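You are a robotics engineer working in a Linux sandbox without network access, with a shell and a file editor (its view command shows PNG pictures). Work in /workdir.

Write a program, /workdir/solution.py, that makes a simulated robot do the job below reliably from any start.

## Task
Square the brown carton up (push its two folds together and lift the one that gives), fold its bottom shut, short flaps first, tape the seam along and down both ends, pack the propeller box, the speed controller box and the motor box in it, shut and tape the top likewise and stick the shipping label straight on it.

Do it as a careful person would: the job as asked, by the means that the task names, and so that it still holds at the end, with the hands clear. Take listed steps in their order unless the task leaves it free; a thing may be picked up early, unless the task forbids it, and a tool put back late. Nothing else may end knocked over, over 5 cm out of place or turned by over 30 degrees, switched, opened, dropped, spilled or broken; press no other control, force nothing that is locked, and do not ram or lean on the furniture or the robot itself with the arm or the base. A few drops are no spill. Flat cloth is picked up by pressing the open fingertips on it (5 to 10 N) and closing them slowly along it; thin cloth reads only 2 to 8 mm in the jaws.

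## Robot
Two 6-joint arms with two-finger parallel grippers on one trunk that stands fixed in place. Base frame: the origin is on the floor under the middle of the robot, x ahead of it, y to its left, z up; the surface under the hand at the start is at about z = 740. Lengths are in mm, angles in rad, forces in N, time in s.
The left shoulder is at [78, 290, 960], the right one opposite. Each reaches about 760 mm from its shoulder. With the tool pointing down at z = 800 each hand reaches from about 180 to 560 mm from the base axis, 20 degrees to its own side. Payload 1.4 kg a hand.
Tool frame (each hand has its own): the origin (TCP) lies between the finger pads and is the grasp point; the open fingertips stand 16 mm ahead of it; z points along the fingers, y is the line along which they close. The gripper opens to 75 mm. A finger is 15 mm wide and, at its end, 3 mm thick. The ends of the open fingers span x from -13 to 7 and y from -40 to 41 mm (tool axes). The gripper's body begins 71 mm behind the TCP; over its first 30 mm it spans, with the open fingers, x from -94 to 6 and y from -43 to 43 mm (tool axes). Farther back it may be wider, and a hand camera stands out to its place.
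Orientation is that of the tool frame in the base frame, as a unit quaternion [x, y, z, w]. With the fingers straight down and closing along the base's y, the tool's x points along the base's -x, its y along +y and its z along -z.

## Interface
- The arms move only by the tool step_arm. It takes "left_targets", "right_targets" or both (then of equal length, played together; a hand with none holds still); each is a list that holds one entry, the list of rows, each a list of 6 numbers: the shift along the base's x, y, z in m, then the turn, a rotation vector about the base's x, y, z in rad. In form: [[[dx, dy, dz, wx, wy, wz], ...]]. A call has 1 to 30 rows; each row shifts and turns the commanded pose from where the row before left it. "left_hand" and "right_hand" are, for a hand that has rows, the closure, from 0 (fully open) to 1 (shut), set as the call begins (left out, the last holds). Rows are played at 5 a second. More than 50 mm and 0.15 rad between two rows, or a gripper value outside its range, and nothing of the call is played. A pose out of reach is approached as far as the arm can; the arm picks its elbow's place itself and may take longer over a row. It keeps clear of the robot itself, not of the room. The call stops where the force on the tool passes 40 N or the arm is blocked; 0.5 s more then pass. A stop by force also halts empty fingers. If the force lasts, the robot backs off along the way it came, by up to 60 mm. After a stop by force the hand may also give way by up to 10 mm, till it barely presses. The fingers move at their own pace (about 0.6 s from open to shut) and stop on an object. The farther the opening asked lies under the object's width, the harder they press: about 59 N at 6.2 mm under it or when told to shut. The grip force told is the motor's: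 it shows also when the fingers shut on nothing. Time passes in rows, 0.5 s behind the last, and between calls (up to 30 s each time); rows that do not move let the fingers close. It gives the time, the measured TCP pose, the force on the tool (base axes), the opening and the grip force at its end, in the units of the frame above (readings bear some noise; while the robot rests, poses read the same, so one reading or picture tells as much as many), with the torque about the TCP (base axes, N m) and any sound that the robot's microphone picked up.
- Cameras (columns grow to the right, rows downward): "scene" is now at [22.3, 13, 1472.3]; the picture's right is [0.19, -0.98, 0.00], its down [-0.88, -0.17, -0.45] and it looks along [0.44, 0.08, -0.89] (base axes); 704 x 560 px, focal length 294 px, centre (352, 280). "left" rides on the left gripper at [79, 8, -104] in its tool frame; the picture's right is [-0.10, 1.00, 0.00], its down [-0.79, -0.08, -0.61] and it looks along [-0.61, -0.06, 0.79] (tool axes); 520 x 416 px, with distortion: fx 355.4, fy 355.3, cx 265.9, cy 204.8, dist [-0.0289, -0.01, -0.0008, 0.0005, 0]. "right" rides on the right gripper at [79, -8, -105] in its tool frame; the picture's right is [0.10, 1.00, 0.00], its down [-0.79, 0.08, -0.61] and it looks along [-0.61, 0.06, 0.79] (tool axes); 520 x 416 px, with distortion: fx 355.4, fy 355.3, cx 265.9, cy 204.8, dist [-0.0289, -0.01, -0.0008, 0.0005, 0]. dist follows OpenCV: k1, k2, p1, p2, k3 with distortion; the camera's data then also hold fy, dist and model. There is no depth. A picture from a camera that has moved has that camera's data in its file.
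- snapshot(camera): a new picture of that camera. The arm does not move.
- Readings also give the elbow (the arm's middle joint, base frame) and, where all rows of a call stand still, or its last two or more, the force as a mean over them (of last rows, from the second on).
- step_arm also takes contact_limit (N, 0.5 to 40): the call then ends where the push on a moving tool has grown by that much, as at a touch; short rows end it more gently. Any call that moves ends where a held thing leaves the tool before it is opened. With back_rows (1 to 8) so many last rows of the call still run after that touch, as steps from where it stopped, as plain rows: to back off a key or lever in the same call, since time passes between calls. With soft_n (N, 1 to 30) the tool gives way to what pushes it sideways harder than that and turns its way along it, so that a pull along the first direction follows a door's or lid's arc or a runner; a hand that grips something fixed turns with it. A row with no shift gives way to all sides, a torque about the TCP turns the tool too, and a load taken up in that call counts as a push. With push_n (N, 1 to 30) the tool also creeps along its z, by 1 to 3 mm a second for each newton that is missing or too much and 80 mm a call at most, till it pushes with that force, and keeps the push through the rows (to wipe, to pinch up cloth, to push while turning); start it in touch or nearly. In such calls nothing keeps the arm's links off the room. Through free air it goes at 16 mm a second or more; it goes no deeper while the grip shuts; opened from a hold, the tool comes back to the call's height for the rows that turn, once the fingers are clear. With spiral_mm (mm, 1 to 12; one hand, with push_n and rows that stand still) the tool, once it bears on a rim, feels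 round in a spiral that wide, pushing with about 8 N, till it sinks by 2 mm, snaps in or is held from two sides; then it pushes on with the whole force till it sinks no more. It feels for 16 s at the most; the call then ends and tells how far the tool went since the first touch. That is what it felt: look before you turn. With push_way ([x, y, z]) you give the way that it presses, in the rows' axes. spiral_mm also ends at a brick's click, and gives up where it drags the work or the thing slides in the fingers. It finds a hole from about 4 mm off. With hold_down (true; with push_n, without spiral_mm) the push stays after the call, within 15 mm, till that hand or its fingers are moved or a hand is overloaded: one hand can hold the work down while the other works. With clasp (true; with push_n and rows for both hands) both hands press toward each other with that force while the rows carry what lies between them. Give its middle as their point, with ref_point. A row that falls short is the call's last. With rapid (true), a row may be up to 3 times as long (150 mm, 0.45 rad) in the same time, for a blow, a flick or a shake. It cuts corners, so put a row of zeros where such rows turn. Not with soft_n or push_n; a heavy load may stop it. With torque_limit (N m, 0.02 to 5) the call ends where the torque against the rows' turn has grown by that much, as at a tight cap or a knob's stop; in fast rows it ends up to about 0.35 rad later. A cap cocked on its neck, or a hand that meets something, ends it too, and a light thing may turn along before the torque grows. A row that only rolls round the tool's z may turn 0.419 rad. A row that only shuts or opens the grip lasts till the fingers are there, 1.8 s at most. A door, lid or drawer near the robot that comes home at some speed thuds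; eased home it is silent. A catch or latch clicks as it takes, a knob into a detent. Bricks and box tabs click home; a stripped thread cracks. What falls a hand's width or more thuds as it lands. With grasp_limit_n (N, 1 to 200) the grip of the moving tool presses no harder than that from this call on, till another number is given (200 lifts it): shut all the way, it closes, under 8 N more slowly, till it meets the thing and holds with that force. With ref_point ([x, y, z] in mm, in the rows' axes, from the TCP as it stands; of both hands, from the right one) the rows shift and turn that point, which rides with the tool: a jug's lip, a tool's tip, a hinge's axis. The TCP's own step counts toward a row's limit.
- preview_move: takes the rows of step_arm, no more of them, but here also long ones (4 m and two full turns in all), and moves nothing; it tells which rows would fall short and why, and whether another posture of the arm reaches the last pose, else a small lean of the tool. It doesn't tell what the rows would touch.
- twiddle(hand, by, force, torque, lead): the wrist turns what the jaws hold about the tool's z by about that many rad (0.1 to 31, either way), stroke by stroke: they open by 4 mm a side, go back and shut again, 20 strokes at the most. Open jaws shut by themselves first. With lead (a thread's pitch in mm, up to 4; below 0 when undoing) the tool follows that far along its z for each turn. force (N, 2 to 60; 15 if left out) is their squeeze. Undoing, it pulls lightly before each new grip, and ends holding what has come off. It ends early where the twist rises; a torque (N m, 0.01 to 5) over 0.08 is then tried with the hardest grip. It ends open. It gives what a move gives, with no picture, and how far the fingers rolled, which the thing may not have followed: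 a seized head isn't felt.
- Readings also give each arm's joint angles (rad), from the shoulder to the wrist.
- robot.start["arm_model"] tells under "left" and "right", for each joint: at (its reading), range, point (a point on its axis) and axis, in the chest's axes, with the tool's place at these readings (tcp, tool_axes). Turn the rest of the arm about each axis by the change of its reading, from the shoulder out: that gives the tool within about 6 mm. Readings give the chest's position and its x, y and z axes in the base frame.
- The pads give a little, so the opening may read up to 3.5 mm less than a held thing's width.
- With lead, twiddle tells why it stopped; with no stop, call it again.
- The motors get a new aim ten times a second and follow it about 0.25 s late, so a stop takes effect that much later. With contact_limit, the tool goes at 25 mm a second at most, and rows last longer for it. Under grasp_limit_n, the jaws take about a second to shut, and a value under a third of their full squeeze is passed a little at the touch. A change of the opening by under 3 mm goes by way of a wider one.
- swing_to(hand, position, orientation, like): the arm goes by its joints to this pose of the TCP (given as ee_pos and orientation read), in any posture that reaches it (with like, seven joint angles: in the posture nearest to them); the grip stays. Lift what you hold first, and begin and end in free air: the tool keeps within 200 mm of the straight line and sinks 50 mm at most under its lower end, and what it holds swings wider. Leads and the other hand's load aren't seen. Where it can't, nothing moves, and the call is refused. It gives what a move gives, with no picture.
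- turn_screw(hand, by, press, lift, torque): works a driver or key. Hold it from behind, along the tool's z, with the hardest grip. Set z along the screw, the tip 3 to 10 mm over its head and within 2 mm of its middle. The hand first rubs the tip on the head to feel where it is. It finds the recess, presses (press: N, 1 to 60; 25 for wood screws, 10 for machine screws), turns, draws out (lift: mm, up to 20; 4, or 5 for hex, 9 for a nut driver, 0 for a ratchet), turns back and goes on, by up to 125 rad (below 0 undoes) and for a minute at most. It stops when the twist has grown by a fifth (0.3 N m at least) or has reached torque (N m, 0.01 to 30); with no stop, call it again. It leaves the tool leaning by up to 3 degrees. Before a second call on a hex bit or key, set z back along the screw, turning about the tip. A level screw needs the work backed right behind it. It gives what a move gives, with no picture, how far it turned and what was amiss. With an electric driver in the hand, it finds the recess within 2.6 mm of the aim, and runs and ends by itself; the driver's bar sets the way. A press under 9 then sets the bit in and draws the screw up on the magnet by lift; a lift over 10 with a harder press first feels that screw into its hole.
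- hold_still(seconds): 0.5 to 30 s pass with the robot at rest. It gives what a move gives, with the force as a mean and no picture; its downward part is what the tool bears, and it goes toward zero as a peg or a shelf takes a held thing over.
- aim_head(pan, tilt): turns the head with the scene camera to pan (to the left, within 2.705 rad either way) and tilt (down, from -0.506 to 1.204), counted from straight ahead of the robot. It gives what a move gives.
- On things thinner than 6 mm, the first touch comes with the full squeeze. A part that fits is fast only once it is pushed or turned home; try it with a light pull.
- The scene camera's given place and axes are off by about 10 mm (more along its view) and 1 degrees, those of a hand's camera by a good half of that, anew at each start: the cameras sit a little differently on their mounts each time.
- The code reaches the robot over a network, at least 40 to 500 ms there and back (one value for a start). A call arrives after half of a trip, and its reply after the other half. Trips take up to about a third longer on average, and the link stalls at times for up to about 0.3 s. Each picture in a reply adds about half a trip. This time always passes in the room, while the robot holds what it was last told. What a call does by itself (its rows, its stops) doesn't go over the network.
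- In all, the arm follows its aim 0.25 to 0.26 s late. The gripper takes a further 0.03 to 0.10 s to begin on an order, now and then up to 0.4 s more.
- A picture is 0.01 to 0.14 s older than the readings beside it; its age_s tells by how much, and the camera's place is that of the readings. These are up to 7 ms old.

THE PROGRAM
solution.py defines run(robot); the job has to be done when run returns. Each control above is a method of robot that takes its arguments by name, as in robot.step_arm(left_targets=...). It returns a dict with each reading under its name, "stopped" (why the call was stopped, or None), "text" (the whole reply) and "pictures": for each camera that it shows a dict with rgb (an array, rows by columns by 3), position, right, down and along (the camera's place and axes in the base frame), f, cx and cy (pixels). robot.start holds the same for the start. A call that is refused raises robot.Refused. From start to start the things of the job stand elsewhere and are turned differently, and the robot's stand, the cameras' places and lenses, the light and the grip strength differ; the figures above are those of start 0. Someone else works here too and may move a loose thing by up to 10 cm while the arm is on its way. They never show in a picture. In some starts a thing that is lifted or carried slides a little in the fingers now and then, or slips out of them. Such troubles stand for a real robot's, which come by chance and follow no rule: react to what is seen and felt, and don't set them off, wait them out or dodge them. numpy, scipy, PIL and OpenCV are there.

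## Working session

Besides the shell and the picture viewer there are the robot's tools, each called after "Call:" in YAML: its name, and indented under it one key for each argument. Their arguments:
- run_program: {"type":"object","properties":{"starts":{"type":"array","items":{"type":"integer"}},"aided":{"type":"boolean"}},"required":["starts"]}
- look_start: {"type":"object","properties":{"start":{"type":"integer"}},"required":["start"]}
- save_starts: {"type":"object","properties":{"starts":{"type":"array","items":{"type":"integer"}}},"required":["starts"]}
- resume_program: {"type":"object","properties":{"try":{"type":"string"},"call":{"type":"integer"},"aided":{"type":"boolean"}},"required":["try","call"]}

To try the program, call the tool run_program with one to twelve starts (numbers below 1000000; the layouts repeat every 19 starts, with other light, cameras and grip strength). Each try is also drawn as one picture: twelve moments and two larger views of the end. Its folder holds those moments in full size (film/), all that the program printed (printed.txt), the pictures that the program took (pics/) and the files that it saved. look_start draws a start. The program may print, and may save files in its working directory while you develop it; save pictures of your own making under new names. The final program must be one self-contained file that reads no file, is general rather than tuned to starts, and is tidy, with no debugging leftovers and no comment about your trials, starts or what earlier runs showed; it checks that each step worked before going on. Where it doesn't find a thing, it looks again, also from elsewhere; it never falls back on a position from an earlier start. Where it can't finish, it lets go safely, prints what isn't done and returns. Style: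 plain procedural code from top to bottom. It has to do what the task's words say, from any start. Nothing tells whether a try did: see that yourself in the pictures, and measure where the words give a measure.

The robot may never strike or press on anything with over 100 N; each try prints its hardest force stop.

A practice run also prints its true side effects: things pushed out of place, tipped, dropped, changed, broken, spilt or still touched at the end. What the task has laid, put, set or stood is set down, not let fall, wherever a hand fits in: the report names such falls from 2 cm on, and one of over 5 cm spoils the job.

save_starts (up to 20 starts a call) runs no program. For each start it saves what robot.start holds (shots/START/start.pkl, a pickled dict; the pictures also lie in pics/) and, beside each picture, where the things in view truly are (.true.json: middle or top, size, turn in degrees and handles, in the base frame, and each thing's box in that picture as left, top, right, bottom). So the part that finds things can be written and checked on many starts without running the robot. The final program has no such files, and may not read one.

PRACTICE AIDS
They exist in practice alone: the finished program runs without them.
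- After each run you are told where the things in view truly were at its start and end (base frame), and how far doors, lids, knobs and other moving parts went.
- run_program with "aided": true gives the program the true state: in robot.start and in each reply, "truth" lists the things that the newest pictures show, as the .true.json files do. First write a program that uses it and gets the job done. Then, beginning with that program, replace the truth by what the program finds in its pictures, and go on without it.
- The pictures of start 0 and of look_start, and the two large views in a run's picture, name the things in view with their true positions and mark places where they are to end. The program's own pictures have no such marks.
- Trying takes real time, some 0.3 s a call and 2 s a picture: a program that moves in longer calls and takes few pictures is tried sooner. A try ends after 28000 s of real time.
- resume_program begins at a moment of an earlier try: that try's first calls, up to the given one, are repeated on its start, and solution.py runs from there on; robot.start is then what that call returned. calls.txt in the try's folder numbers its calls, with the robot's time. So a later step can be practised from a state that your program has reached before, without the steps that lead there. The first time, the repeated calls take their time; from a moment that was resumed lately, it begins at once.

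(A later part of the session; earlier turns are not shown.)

View /tmp/m.png

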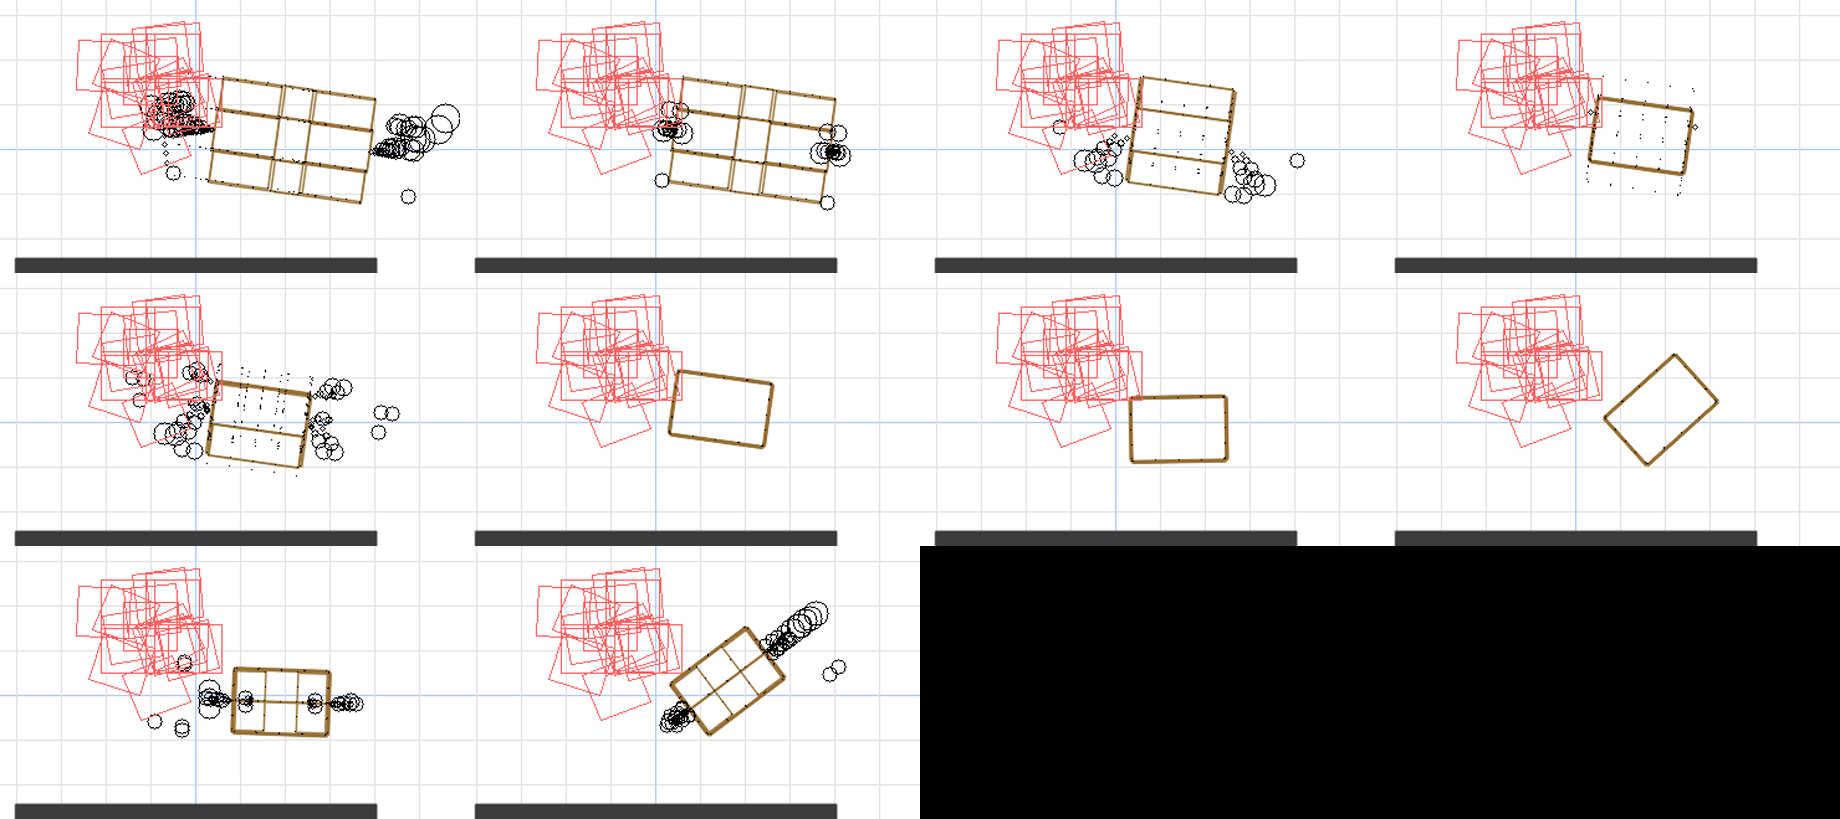

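```bash
cd /workdir; ls; ls src dev; wc src/*
```

```text
__pycache__
dev
pics
runs
shots
solution.py
src
start0
dev:
b.sh
build.sh
cal042.pkl
cal1.py
cal2.py
cal3.py
crop.py
dall.sh
devcal.py
dry.py
dry2.py
dry3.py
e1.py
e10.py
e11.py
e12.py
e13.py
e14.py
e15.py
e16.py
e17.py
e18.py
e19.py
e2.py
e20.py
e21.py
e22.py
e23.py
e24.py
e25.py
e3.py
e4.py
e5.py
e6.py
e7.py
e8.py
e9.py
edge.py
emap.py
fq.py
kin.py
last.sh
layouts.pkl
layouts.py
lib0.py
lib1.py
lib2.py
maps.py
mk.sh
mont.py
off.py
overlay.py
s2.sh
shape.py
sph.py
sub.py
sum.sh
top.py
viz.py
x1.py
x2.py
x3.py
zoom.py

src:
a_geometry.py
b_things.py
c_arms.py
d_motion.py
e_vision.py
f_finding.py
g_looking.py
h_planning.py
i_handling.py
j_carton.py
k_taping.py
z_run.py
  127   485  3328 src/a_geometry.py
  105   695  4935 src/b_things.py
  176  1243  8264 src/c_arms.py
  247  1300 10997 src/d_motion.py
  279  1680 13504 src/e_vision.py
  115   737  5774 src/f_finding.py
   93   375  3541 src/g_looking.py
   90   546  4331 src/h_planning.py
  204  1155  9017 src/i_handling.py
  343  1986 15823 src/j_carton.py
  281  1573 12815 src/k_taping.py
  111   449  4402 src/z_run.py
 2171 12224 96731 total
```

```bash
cd /workdir; cat src/a_geometry.py src/b_things.py src/c_arms.py
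```

```text
"""Sets up, packs, tapes and labels the brown carton with two arms.

The carton is squared lying on its side, stood on its head to have its bottom shut and taped,
turned upright, packed, shut, taped and labelled. Lengths are in mm, forces in N, joint angles
in rad and all other angles in degrees.
"""
from collections import namedtuple
from types import SimpleNamespace

import cv2
import numpy as np
from numpy.linalg import norm
from scipy.optimize import least_squares
from scipy.spatial.transform import Rotation

DEG = np.pi / 180
ZERO = np.zeros(3)
AHEAD, LEFT, UP = np.eye(3)
TABLE = 740.0

# What is known as the job goes on: the robot, its last readings, and where the things are.
world = SimpleNamespace()


class Trouble(Exception):
    """A step did not go as it should."""


# ------------------------------------------------------------------ geometry

def spin(axis, angle):
    """Rotation matrices about a base axis, for angles in rad of any shape."""
    i, j = (axis + 1) % 3, (axis + 2) % 3
    R = np.zeros(np.shape(angle) + (3, 3))
    R[..., axis, axis] = 1
    R[..., i, i] = R[..., j, j] = np.cos(angle)
    R[..., j, i] = np.sin(angle)
    R[..., i, j] = -R[..., j, i]
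    return R


def Rx(angle):
    return spin(0, angle * DEG)


def Ry(angle):
    return spin(1, angle * DEG)


def Rz(angle):
    return spin(2, angle * DEG)


def sin(angle):
    return np.sin(angle * DEG)


def cos(angle):
    return np.cos(angle * DEG)


def wrap(angle, period=360):
    return (angle + period / 2) % period - period / 2


def rotvec(R):
    return Rotation.from_matrix(R).as_rotvec()


def rotmat(w):
    return Rotation.from_rotvec(w).as_matrix()


def apply(R, v):
    return (R @ np.asarray(v, float)[..., None])[..., 0]


def inverse(R):
    return np.swapaxes(R, -1, -2)


def unit(v):
    return v / norm(v, axis=-1, keepdims=True)


def grid(*axes):
    return np.stack(np.meshgrid(*axes, indexing='ij'), -1).reshape(-1, len(axes)).astype(float)


CUBE = grid((0, 1), (0, 1), (0, 1))


def slab(corner, a, b, c):
    """The eight corners of a box, from one corner and its three edges."""
    return np.asarray(corner, float) + CUBE @ np.array([a, b, c], float)


def block(xs, ys, zs):
    return grid(xs, ys, zs)


def disc(centre, radius, zs):
    angles = np.arange(0, 360, 15)
    return np.array([(centre[0] + radius * cos(a), centre[1] + radius * sin(a), z)
                     for z in zs for a in angles])


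def at_place(points, place):
    """Points moved from a thing's own frame to its place (x, y, yaw) on the table."""
    place = np.asarray(place, float)
    return apply(Rz(place[..., 2]), points) + place * [1, 1, 0]


def gaps(spheres, solids):
    """The least distance of each sphere (..., 4) from the boxes (n, 8, 3)."""
    edges = solids[:, [4, 2, 1]] - solids[:, :1]
    axes = unit(edges)
    local = (spheres[..., :3] @ axes.reshape(-1, 3).T).reshape(spheres.shape[:-1] + (-1, 3))
    d = np.abs(local - apply(axes, solids.mean(1))) - norm(edges, axis=2) / 2
    return (norm(np.maximum(d, 0), axis=-1) + np.minimum(d.max(-1), 0)).min(-1) - spheres[..., 3]


def sphere_gap(a, b):
    """The least distance between two sets of spheres."""
    d = norm(a[..., :, None, :3] - b[..., None, :, :3], axis=-1)
    return (d - a[..., :, None, 3] - b[..., None, :, 3]).min((-1, -2))


# ------------------------------------------------------------------ the things

LENGTH, WIDTH, CARD, FLAP = 210.0, 140.0, 3.6, 70.7
HINGE = (48.0, 44.0, 48.0, 44.0)   # half the height of the front, right, back and left wall
FLAT, INVERTED, LYING, UPRIGHT = range(4)   # quarter turns away from the robot

# wall: the angle between a long and a short wall. flaps: bottom four, then top four; 90 is shut.
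Carton = namedtuple('Carton', 'place turns wall flaps')

BOXES = {'propeller box': (140.0, 44.0, 28.0),
         'speed controller box': (78.0, 50.0, 26.0),
         'motor box': (56.0, 56.0, 42.0)}
BOX_COLOURS = dict(zip(BOXES, ('orange', 'green', 'blue')))
BOX_MASS, BOX_SQUEEZE = 0.08, 15

# The tape gun in its own frame, as it lies on its side with the handle behind.
GUN_HEIGHT = TABLE + 29
GUN_ROLLER = np.array([143.0, -50.0, 0.0])
GUN_HANDLE, GUN_MASS, GUN_MIDDLE = 23.0, 0.45, np.array([20.0, 0.0, 0.0])
GUN_SOLIDS = np.array([block((-152, -16), (-28, -5), (-29, 16)),
                       block((-16, 94), (-46, 64), (-29, 25)),
                       block((94, 155), (-62, -10), (-29, 25))])
GUN_SPHERES = np.array([(39 + 30 * cos(a), 9 + 30 * sin(a), 0, 30) for a in range(0, 360, 60)]
                       + [(143, -50, z, 14) for z in (-14, 14)]
                       + [(110, -30, z, 18) for z in (-10, 10)]
                       + [(x, -16.5, 0, 17) for x in range(-140, -20, 25)], float)

# The feeder in its own frame, with the label standing out toward the robot.
FEEDER = block((-53, 57), (-59, 59), (TABLE, TABLE + 75))
LABEL_END = np.array([-83.0, 0.0, TABLE + 75])
LABEL = block((-83, 17), (-30, 30), (TABLE + 75, TABLE + 75.2))

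# The leaflet leans back from the middle of its lower edge.
LEAFLET_SLOPE = np.array([0.589, 0.0, 0.808])
LEAFLET = slab((0, -210, TABLE), 328 * LEAFLET_SLOPE, 420 * LEFT, (8.1, 0, -5.9))
DRAWINGS = [slab(TABLE * UP + (up - 27) * LEAFLET_SLOPE + (left - width / 2) * LEFT,
                 54 * LEAFLET_SLOPE, width * LEFT, ZERO)
            for left, up, width in ((-102, 44, 100), (100, 47, 80), (150, 133, 62), (49, 135, 78),
                                    (-53, 127, 64), (150, 215, 54), (47, 222, 54), (-55, 226, 48),
                                    (-157, 227, 60))]

# The robot's own base plate and camera post, and the side wall of the room.
FIXTURES = np.array([block((-70, 156), (-403, 403), (875, 893)),
                     block((-60, 20), (-40, 40), (890, 1500)),
                     block((-300, 900), (520, 540), (0, 1600))])
TABLE_TOP = block((150, 1000), (-950, 550), (TABLE - 40, TABLE))[None]


def carton_slabs(carton):
    """The carton's four walls and eight flaps as it rests on the table."""
    side = WIDTH * np.array([0, -cos(carton.wall), sin(carton.wall)])
    corners = np.cumsum([LENGTH / 2 * LEFT - side / 2, -LENGTH * LEFT, side, LENGTH * LEFT, -side], 0)
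    slabs = np.zeros((12, 8, 3))
    for k in range(4):
        start, run = corners[k], corners[k + 1] - corners[k]
        along = unit(run)
        out = np.array([0, -along[2], along[1]])
        slabs[k] = slab(start - HINGE[k] * AHEAD, run, 2 * HINGE[k] * AHEAD, CARD * out)
        for index, end in ((k, -AHEAD), (k + 4, AHEAD)):
            angle = carton.flaps[index]
            face = out * cos(angle) + end * sin(angle)
            slabs[4 + index] = slab(start + CARD * along + HINGE[k] * end + CARD / 2 * (out - face),
                                    run - 2 * CARD * along, FLAP * (end * cos(angle) - out * sin(angle)),
                                    CARD * face)
    slabs = slabs @ Ry(90 * carton.turns).T
    slabs[..., 2] += TABLE - slabs[..., 2].min()
    return at_place(slabs, carton.place)


def with_flaps(carton, indices, angle):
    flaps = np.array(carton.flaps, float)
    flaps[list(indices)] = angle
    return carton._replace(flaps=flaps)


def box_solid(name, place):
    length, width, height = BOXES[name]
    return at_place(block((-length / 2, length / 2), (-width / 2, width / 2),
                          (TABLE, TABLE + height)), place)


def solids_of(name, place):
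    if name in BOXES:
        return box_solid(name, place)[None]
    if name == 'tape gun':
        return at_place(GUN_SOLIDS + GUN_HEIGHT * UP, place)
    if name == 'label feeder':
        return at_place(np.array([FEEDER, LABEL]), place)
    return at_place(LEAFLET[None], place)


def obstacles(*without):
    """Everything that stands on the table, and the fixtures, as boxes."""
    solids = [FIXTURES] + [solids_of(name, place) for name, place in world.places.items()
                           if name not in without]
    if world.carton and 'carton' not in without:
        solids += [carton_slabs(carton) for carton in [world.carton] + world.maybe]
    return np.concatenate(solids)


def loose_things():
    """The things on the table that may be put aside."""
    return [name for name in (*BOXES, 'tape gun') if name in world.places]


# ------------------------------------------------------------------ the arms

HANDS = ('left', 'right')
OTHER = {'left': 'right', 'right': 'left'}
SIDE = {'left': -1, 'right': 1}
SHOULDER = {hand: np.array([60.0, -300.0 * SIDE[hand], 960.0]) for hand in HANDS}
UPPER_ARM, FOREARM, ELBOW_BEND, WRIST = 264.0, 252.2, 0.2402, 74.0
TOOL = np.array([44.0, 0.0, 166.3])
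LOWEST = np.array([-2.583, -1.535, 0.035, -1.535, 0.035, -2.059])
HIGHEST = np.array([3.019, 2.059, 3.054, 1.535, 3.106, 2.059])
STIFFNESS = np.array([80.0, 80.0, 80.0, 10.0, 10.0, 10.0])   # N m per rad
BACKLASH = np.array([.12, .05, .03, .04, .05, .04]) * DEG
FRICTION = {'left': np.array([.2, 1.3, .85, .75, .7, .6]) * DEG + BACKLASH,   # the lag that it causes
            'right': np.array([.25, .9, .85, .65, .75, .55]) * DEG + BACKLASH}
MOST_TRIM = np.array([1, 1.5, 1.5, 3, 3, 3]) * DEG
DOWN = np.diag([-1.0, 1.0, -1.0])
TIP = np.array([-0.5, 0.0, 16.0])
HEEL = np.array([-8.0, 0.0, 16.0])   # the corner of the fingertips that does not slip

# The spread of each arm's errors: joint zeros, give under load, camera mount, shoulder mount.
ARM_ERRORS = np.r_[np.array([1, 1, 1, 2, 1.5, 2]) * DEG, 0, .002, .002, .012, .02, 0,
                   5, 4, 7, [.5 * DEG] * 3, [4] * 3, [DEG] * 3]

# What a hand holds, in the tool's frame.
Cargo = namedtuple('Cargo', 'name width mass middle spheres')
NOTHING = Cargo(None, 0.0, 0.0, ZERO, np.zeros((0, 4)))

# A point of the tool is to be at p with the tool turned to R, pushing with force.
Goal = namedtuple('Goal', 'p R point jaws force cargo squeeze', defaults=(ZERO, 0.0, ZERO, NOTHING, 200))


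def tool(yaw, pitch=0, lean=0, roll=0):
    """Fingers down, then pitched to point toward yaw and leant to point to the left of it."""
    return Rz(yaw) @ Ry(-pitch) @ Rx(lean) @ Rz(roll) @ DOWN


def shifted(goal, by=ZERO, **changes):
    return goal._replace(p=goal.p + by, **changes)


def backed(goal, distance, up=0, **changes):
    return shifted(goal, up * UP - distance * goal.R[:, 2], force=ZERO, **changes)


def placed(goal, place):
    """A goal moved from a thing's own frame to its place, or to many places."""
    R = Rz(place[..., 2])
    return goal._replace(p=at_place(goal.p, place), R=R @ goal.R, force=apply(R, goal.force))


def tip_depth(R, direction):
    """How far the corners of the shut fingertips stand out from their middle in a direction."""
    return np.abs(direction @ R) @ [7.5, 3, 0]


def chain(hand, q):
    """The tool's pose, and a point on each joint's axis with that axis, for joints (..., 6)."""
    s = SIDE[hand]
    base = spin(2, s * q[..., 0])
    link = [(base @ spin(1, a))[..., 2] for a in (q[..., 1], q[..., 1] + q[..., 2] - ELBOW_BEND)]
    wrist = base @ spin(1, q[..., 1:4].sum(-1))
    R = wrist @ spin(0, s * (q[..., 4] - np.pi / 2)) @ spin(2, s * q[..., 5])
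    none = 0 * link[0]
    points = np.cumsum(np.stack([none + SHOULDER[hand], 20 * base[..., 0], UPPER_ARM * link[0],
                                 FOREARM * link[1], WRIST * wrist[..., 2], none], -2), -2)
    axes = np.stack([none + s * UP] + [base[..., 1]] * 3 + [s * wrist[..., 0], s * R[..., 2]], -2)
    return points[..., 5, :] + R @ TOOL, R, points, axes


def joint_margin(q):
    return np.minimum(q - LOWEST, HIGHEST - q).min(-1)


def inverse_chain(hand, p, R):
    """The joints for a pose of the tool, and how far they are from their limits."""
    s = SIDE[hand]
    w = p - R @ TOOL - SHOULDER[hand]
    azimuth = np.arctan2(w[..., 1], w[..., 0])
    M = spin(2, -azimuth) @ R
    pitch = (np.arctan2(M[..., 0, 2], M[..., 2, 2]) + 0.6) % (2 * np.pi) - 0.6
    out = np.hypot(w[..., 0], w[..., 1]) - 20 - WRIST * np.sin(pitch)
    up = w[..., 2] - WRIST * np.cos(pitch)
    span = np.hypot(out, up)
    elbow = np.arccos(np.clip((span ** 2 - UPPER_ARM ** 2 - FOREARM ** 2)
                              / (2 * UPPER_ARM * FOREARM), -1, 1))
    lift = np.arctan2(out, up) - np.arctan2(FOREARM * np.sin(elbow),
                                            UPPER_ARM + FOREARM * np.cos(elbow))
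    q = np.stack([s * azimuth, lift, elbow + ELBOW_BEND, pitch - lift - elbow - ELBOW_BEND,
                  np.pi / 2 - s * np.arcsin(np.clip(M[..., 1, 2], -1, 1)),
                  s * np.arctan2(M[..., 1, 0], M[..., 1, 1])], -1)
    return q, np.minimum(joint_margin(q), (UPPER_ARM + FOREARM - span) / 150)


def torques(links, where, force):
    """The joint torques (N m) of a force that acts at a place."""
    points, axes = links[2:]
    moments = np.cross(where[..., None, :] - points, np.asarray(force)[..., None, :])
    return (moments * axes).sum(-1) / 1000


def outer_torques(links, goal):
    """The joint torques that carry a goal's cargo and push with its force."""
    p, R = links[:2]
    return (torques(links, p + R @ goal.cargo.middle, 9.81 * goal.cargo.mass * UP)
            + torques(links, p + R @ goal.point, goal.force))


def weight_torques(links):
    """The joint torques that carry the arm itself."""
    p, R, points, axes = links
    middles = [points[..., i:i + 2, :].mean(-2) for i in (1, 2, 3, 4)]
    middles.append(points[..., 5, :] + 70 * R[..., 2])
    return sum(torques(links, middle, 9.81 * mass * UP) * (np.arange(6) < i + 2)
               for i, (middle, mass) in enumerate(zip(middles, (1.24, .85, .46, .35, .75))))


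def true_pose(hand, q, load, errors):
    """Where the tool truly is when the joints read q and bear the torques load."""
    p, R = chain(hand, q + errors[:6] - errors[6:12] * load)[:2]
    tilt = rotmat(errors[21:24])
    return apply(tilt, p - SHOULDER[hand]) + SHOULDER[hand] + errors[18:21], tilt @ R


def joint_load(hand, q, goal):
    links = chain(hand, q)
    return weight_torques(links) + outer_torques(links, goal)


def tool_pose(hand, q, goal):
    return true_pose(hand, q, joint_load(hand, q, goal), world.arms[hand].errors)


def solve(hand, goal):
    """The joint readings at which the tool truly meets a goal, and their margin."""
    p = aim_p = goal.p - apply(goal.R, goal.point)
    aim_R = goal.R
    for _ in range(2):
        q = inverse_chain(hand, aim_p, aim_R)[0]
        got_p, got_R = tool_pose(hand, q, goal)
        aim_p, aim_R = aim_p + p - got_p, goal.R @ inverse(got_R) @ aim_R
    return inverse_chain(hand, aim_p, aim_R)


def hand_spheres(hand, jaws):
    """The gripper with its camera as spheres in the tool's frame, the fingertips first."""
    finger = [(-.5, 2, 10, 7), (-5, 4, -8, 11), (-10, 7, -28, 17), (-18, 12, -50, 22),
              (-65, 12, -64, 20)]
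    camera = -8 * SIDE[hand]
    return np.array([(x, s * (y + jaws / 2), z, r) for x, y, z, r in finger for s in (1, -1)]
                    + [(x, y, -82, 26) for x in (-18, -70) for y in (-21, 21)]
                    + [(-44, 0, z, 32) for z in (-110, -140, -170)]
                    + [(x, camera, -126, 8) for x in (0, 20, 40, 60)] + [(86, camera, -113, 19)])


def arm_spheres(hand, q, jaws, cargo=NOTHING):
    """The whole arm as spheres (..., n, 4): gripper, cargo, wrist, forearm and upper arm."""
    p, R, points, axes = chain(hand, q + world.arms[hand].errors[:6])
    points, axes = np.moveaxis(points, -2, 0), np.moveaxis(axes, -2, 0)
    carried = np.vstack([hand_spheres(hand, jaws), cargo.spheres])
    along = (points[3] - points[2]) / FOREARM
    knee = points[2] + 60 * (along * np.sin(ELBOW_BEND) + np.cross(along, axes[2]) * np.cos(ELBOW_BEND))
    rods = [(points[4], points[4] - 65 * SIDE[hand] * axes[4], 3, 36),
            (points[3] - 15 * axes[3], points[3] + 15 * axes[3], 2, 38), (points[3], knee, 7, 40),
            (points[2] - 25 * axes[2], points[2] + 25 * axes[2], 2, 42), (points[2], points[1], 6, 42)]
    centres = np.concatenate([p[..., None, :] + carried[:, :3] @ inverse(R)]
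                             + [np.linspace(a, b, n, axis=-2) for a, b, n, r in rods], -2)
    radii = np.concatenate([carried[:, 3]] + [[r] * n for a, b, n, r in rods])
    return np.concatenate([centres, np.broadcast_to(radii[:, None], centres.shape[:-1] + (1,))], -1)


def clearance(spheres, solids):
    """How far an arm is from the boxes and from its own upper arm."""
    return np.minimum(gaps(spheres[..., :-3, :], solids).min(-1),
                      sphere_gap(spheres[..., :-20, :], spheres[..., -6:, :]) - 10)
```

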